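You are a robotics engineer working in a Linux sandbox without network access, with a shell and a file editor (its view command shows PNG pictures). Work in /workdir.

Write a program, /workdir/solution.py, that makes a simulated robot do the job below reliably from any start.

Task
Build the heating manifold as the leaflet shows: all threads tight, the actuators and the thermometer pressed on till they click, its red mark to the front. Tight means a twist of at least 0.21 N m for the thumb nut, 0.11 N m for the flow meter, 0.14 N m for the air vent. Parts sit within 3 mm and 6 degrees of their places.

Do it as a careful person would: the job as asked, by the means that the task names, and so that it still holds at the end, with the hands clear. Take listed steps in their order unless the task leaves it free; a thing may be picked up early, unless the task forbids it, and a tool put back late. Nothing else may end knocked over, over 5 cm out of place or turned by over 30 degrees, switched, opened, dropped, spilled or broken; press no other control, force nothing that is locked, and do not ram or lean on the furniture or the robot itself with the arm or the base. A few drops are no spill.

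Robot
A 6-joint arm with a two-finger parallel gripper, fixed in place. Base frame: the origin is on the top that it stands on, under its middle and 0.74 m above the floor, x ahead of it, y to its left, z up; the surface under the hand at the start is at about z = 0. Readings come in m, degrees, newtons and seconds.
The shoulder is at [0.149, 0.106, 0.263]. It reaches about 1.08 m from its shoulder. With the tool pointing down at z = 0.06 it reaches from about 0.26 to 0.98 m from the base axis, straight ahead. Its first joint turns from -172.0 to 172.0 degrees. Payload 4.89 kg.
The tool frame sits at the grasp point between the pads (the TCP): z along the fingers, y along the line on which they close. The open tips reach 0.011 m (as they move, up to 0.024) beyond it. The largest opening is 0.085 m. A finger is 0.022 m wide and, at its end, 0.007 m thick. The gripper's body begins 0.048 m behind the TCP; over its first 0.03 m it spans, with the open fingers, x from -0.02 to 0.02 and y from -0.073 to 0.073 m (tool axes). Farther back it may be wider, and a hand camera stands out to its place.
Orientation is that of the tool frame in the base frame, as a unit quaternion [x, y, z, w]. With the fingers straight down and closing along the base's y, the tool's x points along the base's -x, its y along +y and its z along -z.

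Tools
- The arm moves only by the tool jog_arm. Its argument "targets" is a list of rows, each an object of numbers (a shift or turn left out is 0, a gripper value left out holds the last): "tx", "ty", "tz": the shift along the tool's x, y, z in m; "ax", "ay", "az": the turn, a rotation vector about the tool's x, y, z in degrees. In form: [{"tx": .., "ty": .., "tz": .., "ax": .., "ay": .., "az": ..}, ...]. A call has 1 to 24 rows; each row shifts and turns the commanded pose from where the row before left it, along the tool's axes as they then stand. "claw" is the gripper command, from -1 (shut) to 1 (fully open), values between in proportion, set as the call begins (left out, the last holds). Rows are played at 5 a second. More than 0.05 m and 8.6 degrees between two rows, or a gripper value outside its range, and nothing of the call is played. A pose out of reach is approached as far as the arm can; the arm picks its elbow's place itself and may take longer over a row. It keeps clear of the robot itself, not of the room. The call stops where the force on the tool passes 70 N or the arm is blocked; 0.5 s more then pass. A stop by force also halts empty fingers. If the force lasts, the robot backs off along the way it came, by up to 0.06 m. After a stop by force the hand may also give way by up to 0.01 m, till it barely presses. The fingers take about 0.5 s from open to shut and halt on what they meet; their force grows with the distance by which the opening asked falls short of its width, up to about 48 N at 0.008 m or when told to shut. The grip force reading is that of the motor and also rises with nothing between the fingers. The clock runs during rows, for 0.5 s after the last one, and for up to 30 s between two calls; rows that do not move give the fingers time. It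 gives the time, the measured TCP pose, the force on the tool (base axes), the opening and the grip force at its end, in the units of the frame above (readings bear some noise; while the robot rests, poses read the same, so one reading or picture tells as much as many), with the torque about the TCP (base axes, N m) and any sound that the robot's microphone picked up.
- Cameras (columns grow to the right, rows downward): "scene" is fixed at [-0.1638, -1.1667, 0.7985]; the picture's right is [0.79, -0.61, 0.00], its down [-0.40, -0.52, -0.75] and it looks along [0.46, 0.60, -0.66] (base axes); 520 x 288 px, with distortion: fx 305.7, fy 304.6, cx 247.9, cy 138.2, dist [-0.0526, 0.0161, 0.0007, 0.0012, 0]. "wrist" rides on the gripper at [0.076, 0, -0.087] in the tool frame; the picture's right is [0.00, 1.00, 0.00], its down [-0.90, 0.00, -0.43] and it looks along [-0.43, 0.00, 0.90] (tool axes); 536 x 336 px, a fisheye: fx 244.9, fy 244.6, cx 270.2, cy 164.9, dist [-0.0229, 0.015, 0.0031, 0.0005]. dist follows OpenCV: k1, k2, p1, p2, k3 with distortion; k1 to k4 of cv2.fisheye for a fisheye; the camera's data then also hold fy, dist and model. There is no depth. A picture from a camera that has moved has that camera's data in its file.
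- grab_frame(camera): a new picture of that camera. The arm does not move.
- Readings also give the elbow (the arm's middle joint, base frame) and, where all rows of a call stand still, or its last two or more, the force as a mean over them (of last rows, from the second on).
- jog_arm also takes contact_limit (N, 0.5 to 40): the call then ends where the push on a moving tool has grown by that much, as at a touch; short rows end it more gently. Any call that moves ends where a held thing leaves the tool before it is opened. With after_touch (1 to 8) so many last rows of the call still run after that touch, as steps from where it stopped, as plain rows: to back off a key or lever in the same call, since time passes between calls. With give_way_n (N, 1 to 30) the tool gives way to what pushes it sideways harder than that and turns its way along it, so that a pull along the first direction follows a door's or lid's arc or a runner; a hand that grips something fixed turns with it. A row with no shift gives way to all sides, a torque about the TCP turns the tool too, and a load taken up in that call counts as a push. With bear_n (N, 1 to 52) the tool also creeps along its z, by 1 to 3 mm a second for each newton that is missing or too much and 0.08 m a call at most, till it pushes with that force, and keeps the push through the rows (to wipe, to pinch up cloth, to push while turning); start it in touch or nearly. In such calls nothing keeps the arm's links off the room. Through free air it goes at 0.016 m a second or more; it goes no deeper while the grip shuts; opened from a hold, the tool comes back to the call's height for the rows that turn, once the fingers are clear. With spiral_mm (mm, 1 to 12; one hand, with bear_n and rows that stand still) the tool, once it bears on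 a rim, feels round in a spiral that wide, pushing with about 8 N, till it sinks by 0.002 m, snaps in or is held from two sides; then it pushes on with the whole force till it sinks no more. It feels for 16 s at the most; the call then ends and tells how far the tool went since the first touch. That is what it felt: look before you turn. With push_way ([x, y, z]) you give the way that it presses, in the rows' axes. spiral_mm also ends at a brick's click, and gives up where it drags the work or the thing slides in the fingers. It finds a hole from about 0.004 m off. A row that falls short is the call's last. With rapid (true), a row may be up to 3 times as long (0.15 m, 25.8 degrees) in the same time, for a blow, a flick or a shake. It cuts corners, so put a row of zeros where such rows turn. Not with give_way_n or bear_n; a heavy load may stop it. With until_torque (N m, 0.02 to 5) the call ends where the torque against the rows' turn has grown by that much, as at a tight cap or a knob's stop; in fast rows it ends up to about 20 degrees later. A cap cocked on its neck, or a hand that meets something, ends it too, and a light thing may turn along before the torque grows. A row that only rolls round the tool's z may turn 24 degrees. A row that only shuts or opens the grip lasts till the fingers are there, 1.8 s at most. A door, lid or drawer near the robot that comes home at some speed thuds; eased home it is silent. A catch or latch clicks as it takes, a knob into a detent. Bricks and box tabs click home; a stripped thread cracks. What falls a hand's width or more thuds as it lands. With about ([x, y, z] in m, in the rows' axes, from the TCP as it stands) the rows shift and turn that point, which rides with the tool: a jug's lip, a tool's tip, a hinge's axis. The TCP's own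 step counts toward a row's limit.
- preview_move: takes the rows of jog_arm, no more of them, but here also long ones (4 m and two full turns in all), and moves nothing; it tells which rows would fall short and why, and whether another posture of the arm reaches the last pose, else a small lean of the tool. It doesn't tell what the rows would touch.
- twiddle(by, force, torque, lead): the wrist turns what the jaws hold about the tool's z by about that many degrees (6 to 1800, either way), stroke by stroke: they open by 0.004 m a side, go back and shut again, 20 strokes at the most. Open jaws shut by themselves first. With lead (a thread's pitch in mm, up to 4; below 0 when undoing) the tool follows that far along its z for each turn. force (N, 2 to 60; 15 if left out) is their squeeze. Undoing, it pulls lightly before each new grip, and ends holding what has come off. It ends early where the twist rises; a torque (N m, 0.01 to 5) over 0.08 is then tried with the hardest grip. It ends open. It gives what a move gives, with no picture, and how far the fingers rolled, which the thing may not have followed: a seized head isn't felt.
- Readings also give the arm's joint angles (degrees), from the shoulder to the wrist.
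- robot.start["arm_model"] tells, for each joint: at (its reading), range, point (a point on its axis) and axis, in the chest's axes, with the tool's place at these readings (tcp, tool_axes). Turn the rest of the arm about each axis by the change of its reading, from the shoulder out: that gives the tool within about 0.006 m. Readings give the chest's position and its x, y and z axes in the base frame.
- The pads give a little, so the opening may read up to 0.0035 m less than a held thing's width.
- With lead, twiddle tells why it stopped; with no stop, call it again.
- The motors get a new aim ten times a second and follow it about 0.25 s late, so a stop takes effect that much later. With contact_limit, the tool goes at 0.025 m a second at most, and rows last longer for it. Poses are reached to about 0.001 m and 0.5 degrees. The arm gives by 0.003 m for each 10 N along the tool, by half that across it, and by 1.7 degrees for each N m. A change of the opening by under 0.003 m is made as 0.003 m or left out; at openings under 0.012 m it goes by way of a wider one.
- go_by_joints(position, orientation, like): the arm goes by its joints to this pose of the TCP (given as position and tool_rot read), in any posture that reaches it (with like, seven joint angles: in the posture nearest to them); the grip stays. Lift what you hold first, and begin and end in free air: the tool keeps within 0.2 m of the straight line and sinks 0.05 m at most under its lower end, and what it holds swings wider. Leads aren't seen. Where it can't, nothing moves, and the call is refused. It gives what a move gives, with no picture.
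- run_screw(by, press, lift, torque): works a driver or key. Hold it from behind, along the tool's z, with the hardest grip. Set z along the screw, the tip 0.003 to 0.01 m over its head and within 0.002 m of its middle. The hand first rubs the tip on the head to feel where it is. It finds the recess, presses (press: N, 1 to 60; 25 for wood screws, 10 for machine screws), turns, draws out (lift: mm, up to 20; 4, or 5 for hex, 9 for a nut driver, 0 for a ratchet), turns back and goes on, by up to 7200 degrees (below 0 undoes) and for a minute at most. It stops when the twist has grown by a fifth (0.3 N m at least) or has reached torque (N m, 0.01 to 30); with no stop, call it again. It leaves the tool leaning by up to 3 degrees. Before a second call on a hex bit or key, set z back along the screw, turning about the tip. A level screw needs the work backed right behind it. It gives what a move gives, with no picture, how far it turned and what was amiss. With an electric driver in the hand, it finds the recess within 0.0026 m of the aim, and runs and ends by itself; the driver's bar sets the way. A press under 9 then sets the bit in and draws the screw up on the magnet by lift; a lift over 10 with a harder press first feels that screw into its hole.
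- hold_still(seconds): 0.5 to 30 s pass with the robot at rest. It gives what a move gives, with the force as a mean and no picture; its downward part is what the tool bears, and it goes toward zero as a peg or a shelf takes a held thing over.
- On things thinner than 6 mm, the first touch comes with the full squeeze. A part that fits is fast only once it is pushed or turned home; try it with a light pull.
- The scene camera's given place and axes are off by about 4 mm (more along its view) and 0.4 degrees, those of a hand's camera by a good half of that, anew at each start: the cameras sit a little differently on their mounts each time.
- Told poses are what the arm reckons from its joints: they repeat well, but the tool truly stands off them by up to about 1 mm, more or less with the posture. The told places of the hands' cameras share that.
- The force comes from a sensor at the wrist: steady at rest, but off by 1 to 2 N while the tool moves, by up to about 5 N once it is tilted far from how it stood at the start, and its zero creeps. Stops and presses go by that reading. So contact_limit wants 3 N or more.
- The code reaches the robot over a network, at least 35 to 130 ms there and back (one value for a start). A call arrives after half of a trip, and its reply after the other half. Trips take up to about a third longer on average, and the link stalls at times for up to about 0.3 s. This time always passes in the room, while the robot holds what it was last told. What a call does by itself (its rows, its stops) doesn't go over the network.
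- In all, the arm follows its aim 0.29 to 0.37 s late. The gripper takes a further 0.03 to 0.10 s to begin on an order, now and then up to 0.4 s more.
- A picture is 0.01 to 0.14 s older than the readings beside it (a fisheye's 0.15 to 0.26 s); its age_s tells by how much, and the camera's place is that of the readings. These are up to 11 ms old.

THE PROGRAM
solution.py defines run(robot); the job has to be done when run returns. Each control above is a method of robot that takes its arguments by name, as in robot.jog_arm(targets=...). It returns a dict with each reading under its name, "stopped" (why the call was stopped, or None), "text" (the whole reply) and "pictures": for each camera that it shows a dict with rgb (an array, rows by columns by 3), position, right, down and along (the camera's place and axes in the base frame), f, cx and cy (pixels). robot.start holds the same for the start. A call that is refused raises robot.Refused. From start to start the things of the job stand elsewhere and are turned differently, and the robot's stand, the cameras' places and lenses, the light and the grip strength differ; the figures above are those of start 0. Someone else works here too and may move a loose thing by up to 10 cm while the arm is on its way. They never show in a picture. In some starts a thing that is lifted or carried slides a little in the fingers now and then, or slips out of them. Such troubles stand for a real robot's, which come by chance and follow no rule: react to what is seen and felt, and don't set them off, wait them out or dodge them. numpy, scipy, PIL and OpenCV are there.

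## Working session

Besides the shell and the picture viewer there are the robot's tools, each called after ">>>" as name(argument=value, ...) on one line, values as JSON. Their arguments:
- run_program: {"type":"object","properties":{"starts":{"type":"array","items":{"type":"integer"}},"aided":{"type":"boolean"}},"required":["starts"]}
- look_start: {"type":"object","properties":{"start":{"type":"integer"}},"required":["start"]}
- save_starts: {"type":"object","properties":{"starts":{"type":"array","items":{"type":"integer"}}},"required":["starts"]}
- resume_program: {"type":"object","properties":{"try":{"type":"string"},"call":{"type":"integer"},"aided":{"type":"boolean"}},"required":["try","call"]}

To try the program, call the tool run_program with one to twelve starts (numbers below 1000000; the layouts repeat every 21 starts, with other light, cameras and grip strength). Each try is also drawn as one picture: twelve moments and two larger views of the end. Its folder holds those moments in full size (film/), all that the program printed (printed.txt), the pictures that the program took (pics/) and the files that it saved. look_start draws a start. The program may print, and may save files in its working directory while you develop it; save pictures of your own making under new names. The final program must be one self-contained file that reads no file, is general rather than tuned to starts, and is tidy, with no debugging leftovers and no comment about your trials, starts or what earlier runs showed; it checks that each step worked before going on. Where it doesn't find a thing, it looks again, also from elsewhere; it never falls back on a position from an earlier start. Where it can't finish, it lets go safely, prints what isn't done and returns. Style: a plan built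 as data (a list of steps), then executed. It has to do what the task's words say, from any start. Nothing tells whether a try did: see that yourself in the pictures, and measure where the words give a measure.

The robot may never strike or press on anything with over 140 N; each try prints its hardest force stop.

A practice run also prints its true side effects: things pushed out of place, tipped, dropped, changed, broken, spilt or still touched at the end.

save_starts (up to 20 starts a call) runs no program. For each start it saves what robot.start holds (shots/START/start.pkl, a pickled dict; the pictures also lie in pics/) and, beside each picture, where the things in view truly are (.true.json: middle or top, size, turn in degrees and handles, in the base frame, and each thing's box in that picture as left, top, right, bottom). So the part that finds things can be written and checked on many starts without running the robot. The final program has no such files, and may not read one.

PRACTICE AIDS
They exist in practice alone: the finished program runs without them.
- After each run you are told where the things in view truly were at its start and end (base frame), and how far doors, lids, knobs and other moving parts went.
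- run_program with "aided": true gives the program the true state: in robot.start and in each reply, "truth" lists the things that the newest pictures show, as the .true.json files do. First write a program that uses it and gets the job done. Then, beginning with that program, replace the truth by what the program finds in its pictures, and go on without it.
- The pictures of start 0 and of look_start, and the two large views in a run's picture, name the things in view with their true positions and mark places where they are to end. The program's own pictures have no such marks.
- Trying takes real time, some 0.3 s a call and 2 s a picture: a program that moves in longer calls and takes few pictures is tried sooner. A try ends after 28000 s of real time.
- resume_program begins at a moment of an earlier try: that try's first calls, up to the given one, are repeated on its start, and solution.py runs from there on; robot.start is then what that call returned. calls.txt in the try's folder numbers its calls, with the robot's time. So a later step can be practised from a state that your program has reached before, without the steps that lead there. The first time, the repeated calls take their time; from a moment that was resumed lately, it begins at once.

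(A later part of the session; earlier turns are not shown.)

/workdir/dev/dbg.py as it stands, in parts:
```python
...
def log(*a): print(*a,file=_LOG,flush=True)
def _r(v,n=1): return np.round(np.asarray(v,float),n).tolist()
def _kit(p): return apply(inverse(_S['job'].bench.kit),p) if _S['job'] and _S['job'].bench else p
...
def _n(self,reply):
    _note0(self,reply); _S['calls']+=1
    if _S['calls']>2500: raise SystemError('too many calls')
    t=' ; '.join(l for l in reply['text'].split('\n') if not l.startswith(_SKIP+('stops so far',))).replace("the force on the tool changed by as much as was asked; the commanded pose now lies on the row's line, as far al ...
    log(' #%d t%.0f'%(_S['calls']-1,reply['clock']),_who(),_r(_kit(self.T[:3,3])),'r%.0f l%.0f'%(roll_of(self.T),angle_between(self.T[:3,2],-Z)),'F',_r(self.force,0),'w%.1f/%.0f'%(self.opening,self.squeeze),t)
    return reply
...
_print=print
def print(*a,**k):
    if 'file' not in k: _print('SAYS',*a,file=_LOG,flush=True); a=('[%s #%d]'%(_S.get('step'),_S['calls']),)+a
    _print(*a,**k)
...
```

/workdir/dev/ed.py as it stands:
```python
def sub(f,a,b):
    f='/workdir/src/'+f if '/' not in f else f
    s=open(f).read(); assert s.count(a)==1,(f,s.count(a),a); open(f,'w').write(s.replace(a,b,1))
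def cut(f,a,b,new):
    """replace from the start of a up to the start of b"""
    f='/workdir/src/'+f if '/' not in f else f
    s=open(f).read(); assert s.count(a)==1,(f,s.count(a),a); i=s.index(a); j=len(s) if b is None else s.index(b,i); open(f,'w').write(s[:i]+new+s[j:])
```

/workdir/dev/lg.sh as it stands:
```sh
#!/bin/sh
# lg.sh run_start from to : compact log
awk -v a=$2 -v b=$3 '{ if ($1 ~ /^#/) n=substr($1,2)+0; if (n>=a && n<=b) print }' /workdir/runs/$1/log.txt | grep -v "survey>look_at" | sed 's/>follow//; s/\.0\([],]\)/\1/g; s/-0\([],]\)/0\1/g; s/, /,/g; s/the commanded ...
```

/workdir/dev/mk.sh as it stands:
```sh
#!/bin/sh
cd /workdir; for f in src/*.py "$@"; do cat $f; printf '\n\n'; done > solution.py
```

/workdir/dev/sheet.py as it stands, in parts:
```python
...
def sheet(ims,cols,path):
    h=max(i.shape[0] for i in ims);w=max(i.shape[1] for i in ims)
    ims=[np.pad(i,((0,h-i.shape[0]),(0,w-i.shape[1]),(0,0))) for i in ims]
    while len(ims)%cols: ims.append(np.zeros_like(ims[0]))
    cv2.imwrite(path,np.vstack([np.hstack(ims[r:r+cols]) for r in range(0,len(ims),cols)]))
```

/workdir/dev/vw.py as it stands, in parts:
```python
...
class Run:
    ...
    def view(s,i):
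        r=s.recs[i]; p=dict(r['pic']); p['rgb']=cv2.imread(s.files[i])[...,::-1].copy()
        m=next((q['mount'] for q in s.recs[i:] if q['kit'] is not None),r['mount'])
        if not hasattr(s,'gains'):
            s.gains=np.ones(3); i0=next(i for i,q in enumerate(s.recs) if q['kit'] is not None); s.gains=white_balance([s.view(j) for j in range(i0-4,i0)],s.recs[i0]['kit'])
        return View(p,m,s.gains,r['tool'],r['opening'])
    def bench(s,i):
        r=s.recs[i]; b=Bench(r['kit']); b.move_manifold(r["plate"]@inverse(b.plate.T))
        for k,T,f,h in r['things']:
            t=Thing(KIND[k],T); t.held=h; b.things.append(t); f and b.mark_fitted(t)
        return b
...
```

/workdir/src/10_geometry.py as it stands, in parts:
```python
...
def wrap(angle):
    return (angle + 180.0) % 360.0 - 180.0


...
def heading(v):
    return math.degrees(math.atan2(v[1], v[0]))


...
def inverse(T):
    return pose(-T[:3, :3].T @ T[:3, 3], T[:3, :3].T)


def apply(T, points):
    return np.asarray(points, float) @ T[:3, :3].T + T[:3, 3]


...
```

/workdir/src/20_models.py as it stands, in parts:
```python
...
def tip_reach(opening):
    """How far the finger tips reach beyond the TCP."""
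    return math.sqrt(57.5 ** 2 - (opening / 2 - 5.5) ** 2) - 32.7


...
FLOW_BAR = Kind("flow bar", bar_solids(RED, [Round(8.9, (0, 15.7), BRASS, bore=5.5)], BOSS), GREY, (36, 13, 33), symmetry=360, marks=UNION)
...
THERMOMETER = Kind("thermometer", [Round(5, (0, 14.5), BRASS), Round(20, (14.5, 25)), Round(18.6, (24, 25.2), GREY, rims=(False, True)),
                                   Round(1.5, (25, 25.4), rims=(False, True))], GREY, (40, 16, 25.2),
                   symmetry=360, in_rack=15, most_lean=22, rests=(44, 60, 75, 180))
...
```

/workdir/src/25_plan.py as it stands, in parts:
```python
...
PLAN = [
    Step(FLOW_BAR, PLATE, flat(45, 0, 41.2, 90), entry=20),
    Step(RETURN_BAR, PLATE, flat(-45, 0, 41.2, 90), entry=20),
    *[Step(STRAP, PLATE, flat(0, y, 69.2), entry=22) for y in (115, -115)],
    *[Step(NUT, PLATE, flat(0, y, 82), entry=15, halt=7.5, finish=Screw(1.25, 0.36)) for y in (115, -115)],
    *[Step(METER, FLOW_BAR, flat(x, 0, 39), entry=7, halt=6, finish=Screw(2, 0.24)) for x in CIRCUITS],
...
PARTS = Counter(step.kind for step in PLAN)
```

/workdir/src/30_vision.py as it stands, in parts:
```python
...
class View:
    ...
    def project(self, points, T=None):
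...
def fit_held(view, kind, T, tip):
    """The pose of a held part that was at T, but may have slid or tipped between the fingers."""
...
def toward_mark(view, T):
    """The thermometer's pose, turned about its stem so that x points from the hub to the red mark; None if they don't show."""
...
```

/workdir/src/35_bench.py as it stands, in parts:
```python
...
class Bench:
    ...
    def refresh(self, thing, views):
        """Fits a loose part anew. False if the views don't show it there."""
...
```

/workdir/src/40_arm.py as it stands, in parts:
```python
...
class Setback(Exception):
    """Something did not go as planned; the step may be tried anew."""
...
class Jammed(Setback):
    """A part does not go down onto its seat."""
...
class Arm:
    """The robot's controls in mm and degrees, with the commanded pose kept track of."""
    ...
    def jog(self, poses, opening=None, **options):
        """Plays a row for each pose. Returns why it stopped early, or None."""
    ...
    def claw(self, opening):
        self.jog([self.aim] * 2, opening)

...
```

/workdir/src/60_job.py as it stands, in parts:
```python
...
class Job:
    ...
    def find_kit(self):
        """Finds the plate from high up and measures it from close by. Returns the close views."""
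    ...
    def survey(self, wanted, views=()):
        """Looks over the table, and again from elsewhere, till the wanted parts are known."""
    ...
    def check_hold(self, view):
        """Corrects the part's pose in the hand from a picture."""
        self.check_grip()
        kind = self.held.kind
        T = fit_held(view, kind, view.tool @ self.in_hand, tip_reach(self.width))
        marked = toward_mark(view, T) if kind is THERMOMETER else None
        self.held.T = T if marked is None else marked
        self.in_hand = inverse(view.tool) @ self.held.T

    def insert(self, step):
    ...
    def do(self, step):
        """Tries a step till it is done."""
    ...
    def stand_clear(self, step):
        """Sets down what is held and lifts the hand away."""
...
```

```bash
cd /workdir; grep -H -B4 -A2 "passed its limit" runs/019*/log.txt | sed 's/runs.//; s/.log.txt//; s/; the commanded.*//; s/>follow//' | cut -c1-200; dev/lg.sh 019_start4 132 200 150; dev/lg.sh 019_start14 84 112 150
```

```text
019_start0- #343 t1135 press>let_go>withdraw [46.3, 75.5, 169.7] r156 l1 F [-0.0, -0.0, 1.0] w48.5/0 
019_start0- #345 t1137 press>reach_down>travel [44.9, 76.0, 165.3] r156 l0 F [0.0, -1.0, 1.0] w0.0/34 
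019_start0- #346 t1138 press>reach_down>advance>feel_to [44.9, 76.0, 152.0] r156 l0 F [0.0, -0.0, 1.0] w0.0/34 
019_start0- #347 t1140 press>reach_down>advance>feel_to [45.1, 75.5, 136.1] r156 l0 F [-0.0, -0.0, 2.0] w0.0/34 stopped in row 9: touch
019_start0: #348 t1142 press>press [45.3, 75.5, 130.6] r156 l0 F [-3.0, 4.0, 21.0] w0.0/38 heard: snap ; stopped in row 5: the force on the tool passed its limit at 70 N (the readings are from after t
019_start0- #349 t1144 press>withdraw [44.9, 75.4, 171.0] r156 l1 F [-0.0, -0.0, 1.0] w0.0/34 
019_start0- #350 look 57 confirm
--
019_start4- #407 t1288 press>reach_down>advance>feel_to [45.0, 74.2, 148.4] r153 l0 F [-0.0, -0.0, -0.0] w0.0/28 
019_start4- #408 t1289 press>reach_down>advance>feel_to [44.6, 75.5, 146.3] r153 l0 F [-0.0, -0.0, -1.0] w0.0/28 
019_start4- #409 t1290 press>reach_down>advance>feel_to [44.2, 74.2, 144.3] r154 l0 F [0.0, -0.0, -0.0] w0.0/28 
019_start4- #410 t1292 press>reach_down>advance>feel_to [44.7, 74.6, 134.9] r154 l0 F [-0.0, -0.0, 0.0] w0.0/30 stopped in row 7: touch
019_start4: #411 t1294 press>press [44.7, 74.6, 130.2] r154 l0 F [-1.0, 2.0, 12.0] w0.0/29 heard: snap ; stopped in row 4: the force on the tool passed its limit at 70 N (the readings are from after t
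019_start4- #412 t1295 press>withdraw [44.9, 74.7, 169.7] r154 l0 F [-0.0, -1.0, -0.0] w0.0/28 
019_start4- #413 look 73 confirm
 #133 t367 fetch>approach>travel [161.6,-193.6,103.1] r-83 l6 F [0,0,0] w43.6/0 
 #134 t369 fetch>approach>travel [181.3,-232.7,82.6] r-106 l6 F [-1,0,0] w43.6/0 
 #135 look 28 fetch>approach
  refresh thumb nut 0.77 [180,-226,15] true-est [0.6,1.1,-2.3] tilt 66/66
 #137 t376 fetch>approach>look_at>travel [170.1,-225.7,121.6] r69 l1 F [0,0,0] w0.0/31 
 #138 t379 fetch>approach>look_at>travel [166.7,-224,92.5] r125 l0 F [0,-1,0] w0.0/32 
 #139 look 29 fetch>approach>look_at
  refresh thumb nut 0.84 [181,-225,13] true-est [0.1,0.1,-0.5] tilt 67/66
 #141 t386 fetch>approach>travel [172.3,-228.1,123.6] r-51 l9 F [0,0,0] w43.9/0 
 #142 t388 fetch>approach>travel [177.8,-237.8,81.7] r-99 l12 F [0,1,0] w43.9/0 
 #143 look 30 fetch>approach
  refresh thumb nut 0.84 [180,-225,13] true-est [0.1,0.1,-0.4] tilt 67/66
 #144 t392 fetch>take>advance>feel_to [181.9,-231.2,50.8] r-99 l12 F [0,1,0] w43.9/0 
 #145 t393 fetch>take>advance>feel_to [181,-230,48.4] r-100 l12 F [-1,1,0] w43.9/0 
 #146 t394 fetch>take>advance>feel_to [181.1,-230,46.1] r-99 l12 F [0,0,0] w43.9/0 
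 #147 t396 fetch>take>advance>feel_to [181.4,-229.2,39.6] r-99 l12 F [-1,1,0] w43.9/0 stopped in row 5: touch
 #148 t397 fetch>take>back_off [181.2,-229.2,41.9] r-99 l12 F [0,1,0] w43.9/0 
 #149 t399 fetch>take>claw [181.4,-229.5,45.1] r-99 l12 F [-1,1,4] w23.0/17 
 #150 t401 fetch>take>claw [181.2,-229.3,45.5] r-99 l12 F [-1,1,0] w43.2/0 
 #151 t402 fetch>take>withdraw [178.1,-236.6,80.8] r-99 l12 F [0,1,-1] w43.2/0 
SAYS thumb nut: the fingers missed it
 #153 t404 fetch>approach>travel [178.2,-236.6,80.8] r-99 l12 F [0,1,0] w43.2/0 
 #154 look 31 fetch>approach
  refresh thumb nut 0.74 [180,-227,14] true-est [0.3,0,-0.9] tilt 64/65
 #156 t412 fetch>approach>look_at>travel [162.9,-212.8,98.6] r77 l10 F [1,-1,-1] w0.0/30 
 #157 t415 fetch>approach>look_at>travel [158.1,-205.3,84.6] r133 l15 F [1,-2,0] w0.0/30 
 #158 look 32 fetch>approach>look_at
  refresh thumb nut 0.82 [180,-227,14] true-est [0.5,0,-0.8] tilt 65/65
 #160 t424 fetch>approach>travel [171.1,-229.3,98.1] r-40 l8 F [0,0,0] w43.9/0 
 #161 t426 fetch>approach>travel [174.5,-236.6,82.2] r-95 l11 F [0,1,0] w43.9/0 
 #162 look 33 fetch>approach
  refresh thumb nut 0.82 [180,-227,14] true-est [0.5,0,-0.8] tilt 65/65
 #163 t431 fetch>take>advance>feel_to [178.5,-232.4,52.4] r-95 l11 F [0,0,0] w43.9/0 
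 #164 t432 fetch>take>advance>feel_to [178.8,-231.4,50.3] r-95 l11 F [0,0,0] w43.9/0 
 #165 t435 fetch>take>advance>feel_to [179.1,-229.6,39.2] r-95 l11 F [0,1,0] w43.9/0 stopped in row 8: touch
 #166 t436 fetch>take>back_off [179,-229.5,42.4] r-95 l11 F [0,1,0] w43.9/0 
 #167 t437 fetch>take>claw [179.2,-230.2,46.2] r-95 l12 F [-1,2,4] w22.7/17 
 #168 t440 fetch>take>claw [178.9,-230.3,47.5] r-95 l12 F [0,1,0] w43.2/0 
 #169 t441 fetch>take>withdraw [175.1,-236.7,82.7] r-96 l12 F [0,1,0] w43.2/0 
SAYS thumb nut: the fingers missed it
  search 5 missing [] flow m 0.89 [-120,-195,49] t0 | flow m 0.84 [-60,-195,49] t0 | adapte 0.83 [127,-322,18] t0 | flow m 0.83 [0,-195,49] t0 | air v
 #186 t473 fetch>approach>travel [155.9,-242.8,77] r94 l27 F [0,1,0] w43.9/0 
 #187 look 39 fetch>approach
  refresh thumb nut 0.89 [179,-225,13] true-est [0.5,0.2,-0.6] tilt 53/54
 #189 t477 fetch>approach>look_at>travel [176.4,-238.2,90.1] r37 l0 F [0,0,0] w0.0/32 
 #190 look 40 fetch>approach>look_at
  refresh thumb nut 0.87 [179,-225,12] true-est [0.2,0.1,-0.3] tilt 53/54
 #192 t484 fetch>approach>travel [157.9,-244.8,76.6] r94 l26 F [0,1,0] w43.9/0 
 #193 look 41 fetch>approach
  refresh thumb nut 0.89 [179,-225,13] true-est [0.4,0.2,-0.7] tilt 53/54
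 #194 t491 fetch>take>advance>feel_to [169,-234.8,48.7] r95 l26 F [0,1,0] w43.9/0 
 #195 t492 fetch>take>advance>feel_to [169.9,-234.3,45.8] r95 l26 F [0,2,0] w43.9/0 
 #196 t494 fetch>take>advance>feel_to [173.7,-232,36.7] r95 l26 F [0,0,1] w43.9/0 
 #197 t496 fetch>take>claw [173.8,-231.5,36.5] r95 l26 F [0,1,0] w28.4/39 
 #198 t497 fetch>take [173.6,-231.2,56.2] r95 l26 F [0,1,-1] w28.4/38 
  took lean 75 cost 97.0 in hand [-11.3,0,27]
 #200 t502 put_down>travel [103.3,-20.5,156.9] r9 l16 F [1,-2,-1] w28.4/38 
 #84 look 20 fetch>approach
  refresh clamp strap 0.80 [-44,436,15] true-est [0.2,0.1,-2.2] tilt 9/5
 #86 t154 fetch>approach>look_at>travel [-15.1,435.2,85.6] r-68 l15 F [-1,0,0] w0.0/38 
 #87 look 21 fetch>approach>look_at
  refresh clamp strap 0.78 [-45,436,14] true-est [0.6,0.3,-1.2] tilt 7/5
 #89 t158 fetch>approach>travel [-36.3,403.5,80.3] r8 l23 F [0,1,0] w38.0/0 
 #90 look 22 fetch>approach
  refresh clamp strap 0.80 [-45,437,16] true-est [0.8,-0.2,-2.4] tilt 3/5
 #91 t159 fetch>approach [-38.5,412,80.5] r8 l27 F [0,0,0] w38.0/0 
 #92 t162 fetch>take>advance>feel_to [-42,424.6,53.3] r9 l27 F [0,0,0] w38.0/0 
 #93 t164 fetch>take>advance>feel_to [-44.1,432.1,38] r9 l27 F [0,0,0] w38.0/0 
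 #94 t165 fetch>take>back_off [-44.2,431.8,40.9] r9 l27 F [0,1,0] w38.0/0 
 #95 t167 fetch>take>claw [-43.3,430.2,46.3] r10 l27 F [0,0,14] w11.2/0 
 #96 t169 fetch>take>claw [-43.3,429.9,46.2] r10 l27 F [0,0,0] w37.6/0 
 #97 t171 fetch>take>withdraw [-38,411,81.1] r9 l27 F [0,0,0] w37.6/0 
SAYS clamp strap: the fingers missed it
 #99 t172 fetch>approach>travel [-38,411.1,81] r9 l27 F [0,0,0] w37.6/0 
 #100 look 23 fetch>approach
  refresh clamp strap 0.79 [-45,437,18] true-est [0.2,-0.1,-5.2] tilt 0/5
 #101 t174 fetch>approach [-39.8,416.9,84.6] r11 l20 F [0,0,0] w37.6/0 
 #102 t176 fetch>take>advance>feel_to [-42.5,426.9,55.4] r12 l20 F [0,0,0] w37.6/0 
 #103 t178 fetch>take>advance>feel_to [-44.8,432.7,39] r12 l20 F [0,0,0] w37.6/0 
 #104 t180 fetch>take>back_off [-44.6,432.6,41] r12 l20 F [0,0,0] w37.6/0 
 #105 t181 fetch>take>claw [-44.7,432.6,40.9] r12 l20 F [0,0,0] w24.0/43 
 #106 t182 fetch>take [-45,433.1,61.4] r12 l20 F [0,0,-1] w24.0/44 
  took lean 20 cost 20 in hand [-6.1,0,28.5]
 #108 t188 insert>travel [-3.3,-114.9,145.6] r93 l20 F [0,0,-1] w24.0/44 
 #109 t189 insert>travel [-2.9,-115.2,137.1] r94 l20 F [0,-1,-1] w24.0/44 
 #110 look 24 insert
  hold [-6.2,-0.3,31.2] lean 20.7 true-est [-0.8,-0.5,-2.8] tilt 1/5
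  host True [0.25,0.43,0] -0.10 no truth
 #111 t191 insert>advance>feel_to [-5.1,-114.4,132.8] r94 l21 F [0,0,-1] w24.0/44 
 #112 t192 insert>advance>feel_to [-5.2,-114.5,129.5] r94 l21 F [0,0,-1] w24.0/44 
```

View /workdir/runs/019_start4/film.png

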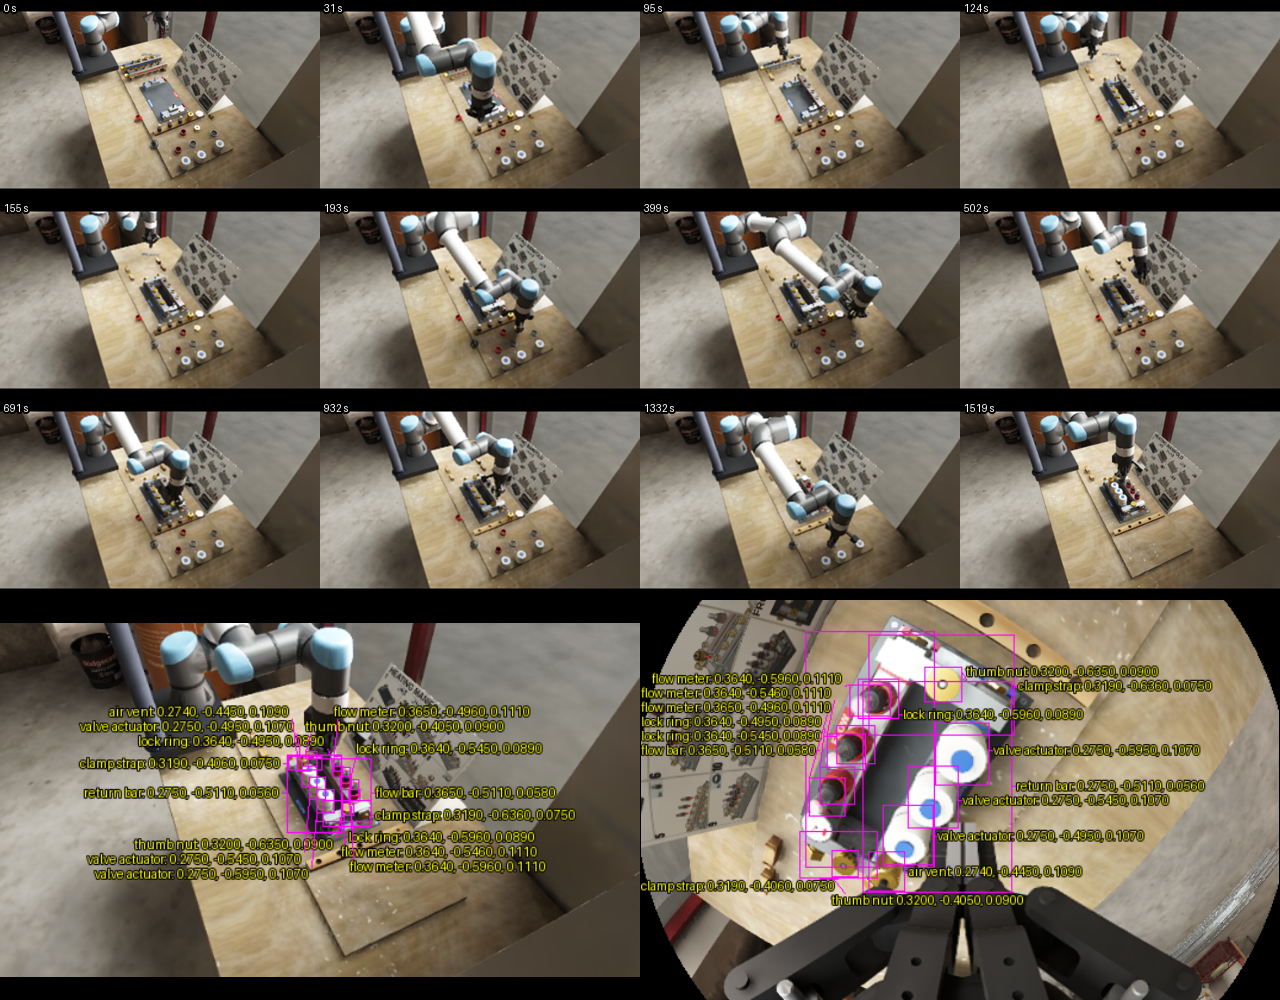

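```bash
cd /workdir/dev; export OMP_NUM_THREADS=1 OPENBLAS_NUM_THREADS=1; sh mk.sh; cat > a.py <<'E'
from t10 import *
ims=[]
for d in sorted(glob.glob('/workdir/runs/01[5689]_*')):
    n=d.split('/')[-1]; R=Run(n); out=[]
    for i,r in enumerate(R.recs):
        if r['step']!=13 or r['who'] not in('fetch>approach','insert','confirm'): continue
        if abs(np.linalg.det(r['plate'][:3,:3])-1)>1e-2: continue
        v=R.view(i); b=R.bench(i); th=[t for t in b.things if t.kind is THERMOMETER][0]
        if r['who']=='insert': T=fit_held(v,THERMOMETER,v.tool@r['in_hand'],tip_reach(40))
        elif r['who']=='confirm': T=[t for t in b.built if t.kind is FLOW_BAR][0].T@PLAN[13].seat
        else: b.refresh(th,[v]); T=th.T
        M=toward_mark(v,T); out.append('%s %s'%(r['who'][-7:],M if M is None else '%.1f'%wrap(heading(M[:3,0])-heading((T if r['who']!='fetch>approach' else b.kit)[:3,0]))))
        if M is None and len(ims)<12:
            c=v.project(apply(T,Z*25)).astype(int); ims.append(cv2.resize(v.rgb[max(0,c[1]-60):c[1]+60,c[0]-60:c[0]+60],(240,240)))
    if out: print(n,out)
sheet(ims,4,'../v/s0.png')
E
python a.py
```

```text
015_start1 ['pproach -176.1', 'pproach 179.8', 'pproach -177.4', 'pproach -180.0', 'pproach -179.1', 'pproach -179.9', 'pproach 180.0', 'pproach 180.0', 'pproach -179.8', 'pproach 179.5', 'pproach 179.3', 'pproach 179.7', 'pproach -179.9', 'pproach 179.3', 'pproach 179.2', 'pproach 179.3', 'pproach 179.8', 'pproach 179.8', 'pproach 179.1', 'pproach 179.7', 'pproach 179.4', 'pproach 179.3', 'pproach -180.0', 'pproach 179.5', 'pproach 179.4', 'pproach 179.6', 'pproach -179.8', 'pproach 179.2', 'pproach 179.3', 'pproach 178.9', 'pproach 179.3', 'pproach 179.6', 'pproach 179.4', 'pproach -179.5', 'pproach 179.8', 'pproach -179.8', 'pproach 179.2',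 'pproach 179.4', 'pproach 179.5', 'pproach 179.2', 'pproach 179.3', 'pproach 179.3']
015_start13 ['pproach -179.7', 'pproach -179.3', 'pproach -179.4', 'pproach -179.3', 'pproach -179.9', 'pproach 179.6', 'pproach -179.6', 'pproach -179.5', 'pproach -179.2', 'pproach -179.9', 'pproach -179.1', 'pproach -179.9', 'pproach -178.9', 'pproach -180.0', 'pproach -179.3', 'pproach -179.5', 'pproach 179.9', 'pproach -179.7', 'pproach -179.9', 'pproach -179.9', 'pproach -179.6', 'pproach -179.5', 'pproach -179.5', 'pproach 179.9', 'pproach -179.6', 'pproach -179.4', 'pproach -179.7', 'pproach -179.6', 'pproach -179.8', 'pproach -179.8', 'pproach -179.0', 'pproach -179.2', 'pproach -179.4', 'pproach -179.6', 'pproach -179.3', 'pproach -179.2', 'pproach -179.5', 'pproach 180.0', 'pproach -179.4', 'pproach -179.8', 'pproach -179.4', 'pproach -179.8']
015_start7 ['pproach -179.9', 'pproach 179.9', 'pproach -179.2', 'pproach -180.0', 'pproach -179.1', 'pproach 179.3', 'pproach -179.7', 'pproach 179.8', 'insert 0.2', 'insert -7.4', 'confirm -5.4']
016_start1 ['pproach -179.9', 'insert -0.3', 'confirm None']
016_start13 ['pproach -179.4', 'insert -0.3', 'confirm None']
016_start2 ['pproach -179.2', 'insert -1.0', 'confirm None']
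016_start5 ['pproach -179.2', 'insert -0.6', 'confirm -0.0']
016_start9 ['pproach -179.5', 'insert -0.0', 'confirm None']
018_start0 ['pproach -179.3', 'insert -0.8', 'confirm None']
018_start10 ['pproach -179.9', 'insert -0.1']
018_start3 ['pproach -179.4', 'insert -0.8', 'confirm 1.2']
018_start4 ['pproach -179.6', 'insert 0.1']
018_start6 ['pproach -180.0', 'insert -0.1', 'confirm -0.8']
018_start8 ['pproach -179.3', 'insert -0.6', 'confirm None']
019_start0 ['pproach -179.3', 'insert -0.2', 'confirm -1.0']
019_start12 ['pproach -179.2', 'insert -1.0', 'confirm -0.6']
019_start14 ['pproach -179.2', 'insert -1.0', 'confirm 0.1']
019_start3 ['pproach -179.8', 'insert -0.2', 'confirm 0.6']
019_start4 ['pproach -179.5', 'insert -1.3', 'confirm None']
019_start6 ['pproach -179.9', 'insert -0.2', 'confirm -0.2']
```

View /workdir/v/s0.png

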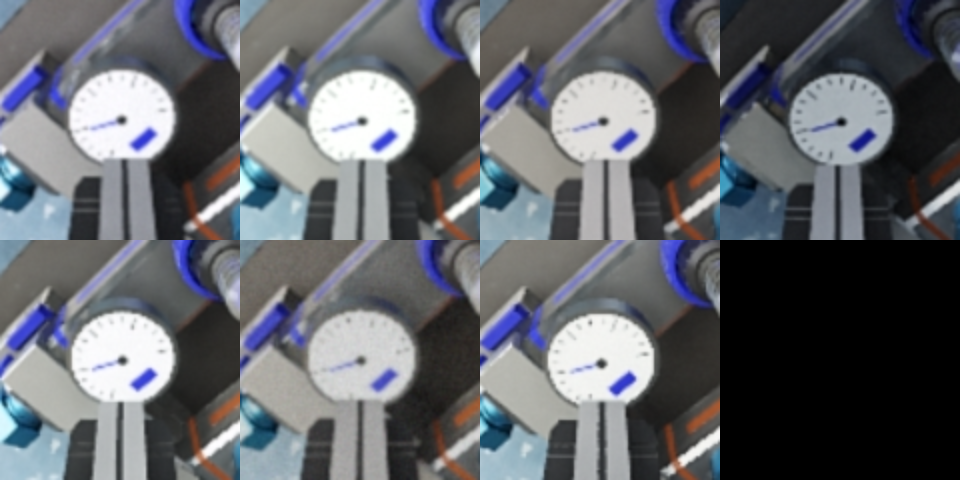

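```bash
cd /workdir/dev; cat > e.py <<'E'
from ed import *
sub('60_job.py','''        marked = toward_mark(view, T) if kind is THERMOMETER else None
        self.held.T = T if marked is None else marked
        self.in_hand = inverse(view.tool) @ self.held.T
''','''        T = toward_mark(view, T) if kind is THERMOMETER else T
        if T is None:
            raise Jammed("its mark doesn't show")
        self.held.T, self.in_hand = T, inverse(view.tool) @ T
''')
E
python e.py
cat > drop.py <<'E'
# practice only: lets parts go while they are carried
DROP=dict(p=0.65,steps=range(2,20),last=19)
_D={'rng':None,'done':set()}
_follow=Arm.follow
def _f(self,poses,opening=None,rest=1):
    j=_S['job']; names=[f.name for f in traceback.extract_stack()]
    if j and j.held and names[-3:-1]==['insert','travel'] and len(poses)>8 and _S['step'] in DROP['steps'] and _S['step'] not in _D['done']:
        _D['done'].add(_S['step'])
        if _D['rng'].random()<DROP['p']:
            k=int(_D['rng'].integers(1,len(poses)-1)); self.jog(poses[:k])
            try: self.jog(poses[k:k+2],j.width+14)
            except Setback: pass
            log('DROPPED',j.held.kind.name,k,len(poses),_r(_kit(self.T[:3,3]),0)); _D['n']=_S['step']
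            self.claw(j.width-j.held.kind.squeeze); raise Setback('dropped')
    return _follow(self,poses,opening,rest)
Arm.follow=_f
ATTEMPTS=9
def _run(robot):
    _D['rng']=np.random.default_rng(int(robot.start['pictures']['wrist']['rgb'].sum())+DROP.get('seed',0))
    job=Job(robot); job.survey(PARTS,job.find_kit()); failed=set(); out=[]
    job.arm.deadline=5000
    for k,step in enumerate(PLAN[:DROP['last']+1]):
        if {4:2,5:3,9:6,10:7,11:8,17:14,18:15,19:16}.get(k) in failed or failed&{0,1}: continue
        try: job.do(step); ok=True
        except (Setback,robot.Refused) as e:
            ok=False; failed.add(k); log('FAILED',k,e); job.stand_clear(step)
        if _D.get('n')==k or not ok: out.append('%d%s%s'%(k,'d'*(_D.get('n')==k),'+' if ok else '-FAIL'))
    job.stand_clear(None); _print(' '.join(out))
_p2=print
def print(*a,**k):
    if 'file' in k: return _print(*a,**k)
    _print('SAYS',*a,file=_LOG,flush=True)
E
sed -i "s/if _S\['calls'\]>2500/if _S['calls']>4000/" dbg.py; sh mk.sh dev/dbg.py dev/drop.py; cd ..; python -c "import solution"; rm -f log.txt
```

```text
(no output)
```

>>> run_program(starts=[8,10,15,16], aided=true)

```text
start 8: the program ran to its end; ended at 3087 s after 2041 calls; force stops 1, the hardest at 100 N; side effects: none; picture: runs/020_start8/film.png
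truly, at the start (base frame, m): flow bar middle [0.318, -0.275, 0.052], turned 0.0 degrees; return bar middle [0.318, -0.195, 0.051], turned 0.0 degrees; clamp strap middle [0.237, -0.115, 0.019], turned -90.0 degrees; clamp strap middle [0.433, -0.064, 0.013], turned -172.0 degrees; lock ring middle [0.124, -0.804, 0.011], turned -37.0 degrees; adapter ring middle [0.051, -0.617, 0.006], turned -90.0 degrees; lock ring middle [0.167, -0.599, 0.023], turned -160.0 degrees; adapter ring middle [0.32, -0.847, 0.018], turned -90.0 degrees; lock ring middle [0.319, -0.78, 0.023], turned -90.0 degrees; adapter ring middle [0.427, -0.84, 0.018], turned 72.0 degrees; thumb nut middle [0.367, -0.774, 0.02], turned -156.0 degrees; thumb nut middle [0.486, -0.923, 0.02], turned -113.0 degrees; flow meter middle [0.2, -0.715, 0.05], turned -90.0 degrees; valve actuator middle [0.239, -0.919, 0.038], turned 13.0 degrees; flow meter middle [0.26, -0.715, 0.05], turned -90.0 degrees; valve actuator middle [0.32, -0.92, 0.038], turned -90.0 degrees
truly, at the end (base frame, m): flow bar middle [0.364, -0.486, 0.07], turned -46.0 degrees; return bar middle [0.274, -0.51, 0.057], turned -90.0 degrees; clamp strap middle [0.34, -0.271, 0.019], turned -131.0 degrees; clamp strap middle [0.298, -0.318, 0.037], turned -179.0 degrees; lock ring middle [0.307, -0.68, 0.027], turned -90.0 degrees; lock ring middle [0.167, -0.599, 0.023], turned -160.0 degrees; lock ring middle [0.545, -0.194, 0.011], turned -30.0 degrees; thumb nut middle [0.456, -0.917, 0.02], turned -114.0 degrees; flow meter middle [0.325, -0.256, 0.027], turned 49.0 degrees; valve actuator middle [0.274, -0.545, 0.107], turned 17.0 degrees; flow meter middle [0.391, -0.438, 0.069], turned 124.0 degrees; valve actuator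 middle [0.274, -0.495, 0.107], turned -91.0 degrees; flow meter middle [0.428, -0.469, 0.055], turned 158.0 degrees; valve actuator middle [0.274, -0.595, 0.107], turned -79.0 degrees; air vent middle [0.273, -0.445, 0.109], turned -134.0 degrees; thermometer middle [0.407, -0.606, 0.029], turned -93.0 degrees
2d+ 3d-FAIL 4d-FAIL 6d+ 7-FAIL 8-FAIL 9d-FAIL 13d-FAIL 14d+ 16d+ 17d+ 18d+ 19d+

start 10: the program ran to its end; ended at 1862 s after 938 calls; force stops 0; side effects: none; picture: runs/020_start10/film.png
truly, at the start (base frame, m): flow bar middle [0.318, -0.275, 0.052], turned 0.0 degrees; return bar middle [0.318, -0.195, 0.051], turned 0.0 degrees; clamp strap middle [0.237, -0.115, 0.019], turned -90.0 degrees; clamp strap middle [0.456, -0.076, 0.01], turned -107.0 degrees; lock ring middle [0.106, -0.646, 0.011], turned -92.0 degrees; adapter ring middle [0.002, -0.864, 0.006], turned -14.0 degrees; lock ring middle [0.115, -0.711, 0.011], turned -48.0 degrees; adapter ring middle [0.32, -0.847, 0.018], turned -90.0 degrees; lock ring middle [0.31, -0.762, 0.023], turned 0.0 degrees; adapter ring middle [0.446, -0.853, 0.018], turned -166.0 degrees; thumb nut middle [0.385, -0.798, 0.02], turned -109.0 degrees; thumb nut middle [0.448, -0.78, 0.02], turned -90.0 degrees; flow meter middle [0.2, -0.715, 0.05], turned -90.0 degrees; valve actuator middle [0.246, -0.923, 0.038], turned 90.0 degrees; flow meter middle [0.26, -0.715, 0.05], turned -90.0 degrees; valve actuator middle [0.32, -0.92, 0.038], turned -90.0 degrees
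truly, at the end (base frame, m): flow bar middle [0.365, -0.51, 0.058], turned -90.0 degrees; return bar middle [0.274, -0.51, 0.056], turned -90.0 degrees; clamp strap middle [0.319, -0.404, 0.075], turned -90.0 degrees; clamp strap middle [0.32, -0.635, 0.075], turned -90.0 degrees; lock ring middle [0.366, -0.545, 0.089], turned -107.0 degrees; lock ring middle [0.365, -0.595, 0.089], turned -34.0 degrees; adapter ring middle [0.292, -0.611, 0.093], turned -90.0 degrees; lock ring middle [0.365, -0.494, 0.089], turned 15.0 degrees; thumb nut middle [0.319, -0.634, 0.09], turned 127.0 degrees; thumb nut middle [0.32, -0.404, 0.09], turned 161.0 degrees; flow meter middle [0.365, -0.494, 0.111], turned 88.0 degrees; valve actuator middle [0.238, -0.797, 0.034], turned 180.0 degrees; flow meter middle [0.365, -0.594, 0.111], turned 46.0 degrees; valve actuator middle [0.274, -0.494, 0.107], turned -90.0 degrees; flow meter middle [0.365, -0.544, 0.111], turned 49.0 degrees; valve actuator middle [0.274, -0.544, 0.107], turned -163.0 degrees
4d+ 5d+ 9d+ 14d+ 15d+ 16-FAIL 18d+

start 15: the program ran to its end; ended at 2905 s after 1709 calls; force stops 0; side effects: mf head0 on the floor; picture: runs/020_start15/film.png
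truly, at the start (base frame, m): flow bar middle [0.318, -0.275, 0.052], turned 0.0 degrees; return bar middle [0.318, -0.195, 0.051], turned 0.0 degrees; clamp strap middle [0.245, -0.069, 0.013], turned 14.0 degrees; clamp strap middle [0.435, -0.068, 0.013], turned -129.0 degrees; lock ring middle [0.097, -0.526, 0.011], turned -53.0 degrees; adapter ring middle [0.168, -0.54, 0.018], turned -161.0 degrees; lock ring middle [0.126, -0.689, 0.015], turned 87.0 degrees; adapter ring middle [0.391, -0.853, 0.018], turned -174.0 degrees; lock ring middle [0.319, -0.78, 0.023], turned -90.0 degrees; adapter ring middle [0.473, -0.884, 0.018], turned 175.0 degrees; thumb nut middle [0.477, -0.823, 0.02], turned 92.0 degrees; thumb nut middle [0.432, -0.775, 0.02], turned -76.0 degrees; flow meter middle [0.2, -0.715, 0.05], turned -90.0 degrees; valve actuator middle [0.23, -0.92, 0.038], turned -90.0 degrees; flow meter middle [0.26, -0.715, 0.05], turned -90.0 degrees; valve actuator middle [0.32, -0.92, 0.038], turned -90.0 degrees
truly, at the end (base frame, m): flow bar middle [0.363, -0.507, 0.058], turned -90.0 degrees; return bar middle [0.273, -0.508, 0.056], turned -90.0 degrees; clamp strap middle [0.317, -0.402, 0.075], turned 91.0 degrees; clamp strap middle [0.319, -0.631, 0.076], turned -89.0 degrees; lock ring middle [0.32, -0.269, 0.023], turned -57.0 degrees; adapter ring middle [0.273, -0.593, 0.084], turned -57.0 degrees; lock ring middle [0.074, -0.612, 0.015], turned 73.0 degrees; lock ring middle [0.364, -0.593, 0.089], turned -30.0 degrees; thumb nut middle [0.361, -0.517, 0.086], turned 24.0 degrees; thumb nut middle [0.317, -0.402, 0.09], turned 161.0 degrees; flow meter middle [0.364, -0.592, 0.111], turned 104.0 degrees; flow meter middle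 [0.363, -0.542, 0.111], turned 63.0 degrees; valve actuator middle [0.273, -0.543, 0.107], turned -90.0 degrees; flow meter middle [0.363, -0.492, 0.111], turned 123.0 degrees; valve actuator middle [0.273, -0.493, 0.107], turned -105.0 degrees; air vent middle [0.272, -0.443, 0.109], turned 179.0 degrees
2d+ 4d+ 5-FAIL 6d+ 8d+ 9d-FAIL 10d-FAIL 11d+ 13d+ 14d+ 15d+ 16d+ 18d+ 19d-FAIL

start 16: the program ran to its end; ended at 2784 s after 1702 calls; force stops 0; side effects: none; picture: runs/020_start16/film.png
truly, at the start (base frame, m): flow bar middle [0.318, -0.275, 0.052], turned 0.0 degrees; return bar middle [0.318, -0.195, 0.051], turned 0.0 degrees; clamp strap middle [0.254, -0.331, 0.019], turned 97.0 degrees; clamp strap middle [0.394, -0.086, 0.013], turned 167.0 degrees; lock ring middle [0.113, -0.803, 0.011], turned -87.0 degrees; adapter ring middle [0.093, -0.624, 0.006], turned 178.0 degrees; lock ring middle [0.164, -0.789, 0.023], turned -19.0 degrees; adapter ring middle [0.321, -0.769, 0.018], turned 166.0 degrees; lock ring middle [0.487, -0.836, 0.023], turned 41.0 degrees; adapter ring middle [0.392, -0.832, 0.018], turned 10.0 degrees; thumb nut middle [0.386, -0.78, 0.02], turned -90.0 degrees; thumb nut middle [0.448, -0.78, 0.02], turned -90.0 degrees; flow meter middle [0.2, -0.715, 0.05], turned -90.0 degrees; valve actuator middle [0.23, -0.92, 0.038], turned -90.0 degrees; flow meter middle [0.26, -0.715, 0.05], turned -90.0 degrees; valve actuator middle [0.31, -0.905, 0.038], turned 60.0 degrees
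truly, at the end (base frame, m): flow bar middle [0.365, -0.51, 0.058], turned -90.0 degrees; return bar middle [0.274, -0.51, 0.056], turned -90.0 degrees; clamp strap middle [0.319, -0.404, 0.075], turned 90.0 degrees; clamp strap middle [0.32, -0.635, 0.076], turned 90.0 degrees; lock ring middle [0.335, -0.604, 0.031], turned -86.0 degrees; lock ring middle [0.365, -0.494, 0.089], turned 30.0 degrees; lock ring middle [0.364, -0.544, 0.089], turned 31.0 degrees; thumb nut middle [0.319, -0.404, 0.09], turned 180.0 degrees; thumb nut middle [0.323, -0.526, 0.024], turned 171.0 degrees; flow meter middle [0.365, -0.594, 0.111], turned -88.0 degrees; valve actuator middle [0.274, -0.495, 0.107], turned -90.0 degrees; flow meter middle [0.365, -0.494, 0.111], turned -179.0 degrees; valve actuator middle [0.274, -0.545, 0.107], turned 65.0 degrees; flow meter middle [0.365, -0.544, 0.111], turned 62.0 degrees; valve actuator middle [0.274, -0.595, 0.107], turned -52.0 degrees; air vent middle [0.349, -0.634, 0.111], turned -66.0 degrees
3d+ 4d+ 5-FAIL 6d+ 8d+ 9d+ 10d+ 11-FAIL 12d-FAIL 13d-FAIL 15d+ 16d+ 18d+
```

```bash
cd /workdir; cat > dev/st.sh <<'E'
#!/bin/sh
# st.sh run step [width] [lines]: events of one step
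awk -v s=$2 '/^STEP/{on=($2==s)} on' /workdir/runs/$1/log.txt | awk '/^ #/{n=$1; if ($2=="look") l=$3; if ($0 ~ /claw|passed its limit|twiddle|press/ && $0 !~ /recover>claw|let_go>claw/) print; next} {print (/refresh|search|sits/ ? " v" l : "") $0}' | sed 's/>follow//; s/\.0\([],]\)/\1/g; s/-0\([],]\)/0\1/g; s/, /,/g; s/the commanded pose is now the measured one//; s/  */ /g; s/^SAYS [a-z ]*:/!!/; s/refresh [a-z ]*/r /; s/fetch>//' | cut -c1-${3:-130} | head -${4:-45}
E
chmod +x dev/st.sh; dev/st.sh 020_start15 5 120 30; dev/st.sh 020_start16 5 120 30;  dev/st.sh 020_start10 16 120 24; dev/st.sh 020_start16 11 120 24
```

```text
STEP 5 thumb nut cpu 32
 v40 search 5 missing ['thumb nut'] 
 v46 search 11 missing [] thumb 0.61 [-109,257,28] t139
 v47 r 0.00 [-109,257,28] true-est [108.4,-142.5,62] tilt 139/0
 v49 r 0.43 [-109,257,28] true-est [108.4,-142.5,62] tilt 139/0
 v49 sits no 0.41
 v49 search 2 missing ['thumb nut'] 
!! it isn't where it was
 v54 search 5 missing ['thumb nut'] 
 v60 search 11 missing [] thumb 0.69 [-108,334,27] t145
 v61 r 0.00 [-108,334,27] true-est [107.7,-220.1,63.3] tilt 145/0
 v63 r 0.39 [-108,334,27] true-est [107.7,-220.1,63.3] tilt 145/0
 v63 sits no 0.00
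 v63 search 2 missing [] thumb 0.55 [114,334,24] t45
!! it isn't where it was
 v64 r 0.00 [114,334,24] true-est [-114.3,-219,65.9] tilt 45/0
 v66 r 0.00 [114,334,24] true-est [-114.3,-219,65.9] tilt 45/0
 v66 sits no 0.00
 v66 search 2 missing ['thumb nut'] 
!! it isn't where it was
 v71 search 5 missing ['thumb nut'] 
 v77 search 11 missing ['thumb nut'] 
!! it is nowhere to be seen
 v82 search 5 missing ['thumb nut'] 
 v88 search 11 missing ['thumb nut'] 
!! it is nowhere to be seen
 v93 search 5 missing ['thumb nut'] flow m 0.89 [-120,-195,49] t0 | valve 0.88 [91,-400,37] t0 | thermo 0.86 [121,-195,2
 v99 search 11 missing [] flow m 0.89 [-120,-195,49] t0 | valve 0.88 [91,-400,37] t0 | thermo 0.86 [121,-195,28] t0 | lo
 v100 r 0.00 [120,237,28] true-est [-120.8,-122.3,62.1] tilt 138/0
 v102 r 0.34 [120,237,28] true-est [-120.8,-122.3,62.1] tilt 138/0
STEP 5 thumb nut cpu 40
 v40 search 5 missing [] thumb 0.57 [114,335,29] t111
 v41 r 0.28 [114,335,29] true-est [-115.4,-220.2,61.3] tilt 111/0
 v43 r 0.35 [114,335,29] true-est [-115.4,-220.2,61.3] tilt 111/0
 v43 sits no 0.00
 v43 search 2 missing ['thumb nut'] 
!! it isn't where it was
 v48 search 5 missing [] thumb 0.62 [105,256,60] t69
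 v49 r 0.00 [105,256,60] true-est [-105.8,-140.9,30.3] tilt 69/0
 v51 r 0.33 [105,256,60] true-est [-105.8,-140.9,30.3] tilt 69/0
 v51 sits no 0.20
 v51 search 2 missing ['thumb nut'] 
!! it isn't where it was
 v56 search 5 missing ['thumb nut'] 
 v62 search 11 missing [] thumb 0.64 [119,232,23] t40
 v63 r 0.00 [119,232,23] true-est [-119.7,-116.5,66.8] tilt 40/0
 v65 r 0.48 [119,232,23] true-est [-119.7,-116.5,66.8] tilt 40/0
 v65 sits no 0.00
 v65 search 2 missing [] thumb 0.56 [123,340,29] t114
!! it isn't where it was
 v66 r 0.24 [123,340,29] true-est [-124.4,-224.5,61] tilt 114/0
 v68 r 0.44 [123,340,29] true-est [-124.4,-224.5,61] tilt 114/0
 v68 sits no 0.00
 v68 search 2 missing ['thumb nut'] 
!! it isn't where it was
 v73 search 5 missing ['thumb nut'] 
 v79 search 11 missing ['thumb nut'] 
!! it is nowhere to be seen
 v84 search 5 missing [] thumb 0.59 [118,230,24] t43
 v85 r 0.18 [118,230,24] true-est [-118.8,-115.3,66.5] tilt 43/0
STEP 16 adapter ring cpu 59
 v79 r 0.47 [73,124,31] true-est [-118.3,-99.7,52.7] tilt 28/0
 v81 r 0.45 [73,124,31] true-est [-118.3,-99.7,52.7] tilt 28/0
 v81 sits no 0.37
 v81 search 2 missing ['adapter ring'] 
!! it isn't where it was
 v86 search 5 missing ['adapter ring'] 
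 v92 search 11 missing ['adapter ring'] 
!! it is nowhere to be seen
 v97 search 5 missing ['adapter ring'] 
 v103 search 11 missing ['adapter ring'] 
!! it is nowhere to be seen
 v108 search 5 missing ['adapter ring'] valve 0.83 [-2,-399,37] t0 | valve 0.82 [-75,-402,37] t0 | valve 0.71 [106,-414,
 v114 search 11 missing ['adapter ring'] valve 0.83 [-2,-399,37] t0 | valve 0.82 [-75,-402,37] t0 | valve 0.71 [106,-414
 v119 search 5 missing ['adapter ring'] 
 v125 search 11 missing ['adapter ring'] 
!! it is nowhere to be seen
 v130 search 5 missing ['adapter ring'] 
 v136 search 11 missing ['adapter ring'] 
!! it is nowhere to be seen
 v141 search 5 missing ['adapter ring'] valve 0.82 [-1,-399,37] t0 | valve 0.81 [-75,-402,37] t0 | valve 0.73 [105,-414,
 v147 search 11 missing ['adapter ring'] valve 0.82 [-1,-399,37] t0 | valve 0.81 [-75,-402,37] t0 | valve 0.73 [105,-414
 v152 search 5 missing ['adapter ring'] 
 v158 search 11 missing ['adapter ring'] 
STEP 11 lock ring cpu 119
!! there is none that the hand can get at
!! there is none that the hand can get at
 v164 search 5 missing [] adapte 0.83 [1,-249,18] t0 | valve 0.81 [-90,-400,37] t0 | adapte 0.81 [72,-312,18] t0 | thumb
!! there is none that the hand can get at
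!! there is none that the hand can get at
 v169 search 5 missing [] adapte 0.86 [1,-249,18] t0 | adapte 0.83 [72,-312,18] t0 | valve 0.82 [-90,-400,37] t0 | air v
!! there is none that the hand can get at
!! there is none that the hand can get at
 v174 search 5 missing [] adapte 0.85 [1,-249,18] t0 | valve 0.83 [-90,-400,37] t0 | adapte 0.83 [73,-312,18] t0 | air v
!! there is none that the hand can get at
!! there is none that the hand can get at
 v179 search 5 missing [] adapte 0.85 [1,-249,18] t0 | valve 0.82 [-90,-400,37] t0 | adapte 0.81 [72,-312,18] t0 | air v
!! there is none that the hand can get at
FAILED 11 the lock ring could not be fitted
```

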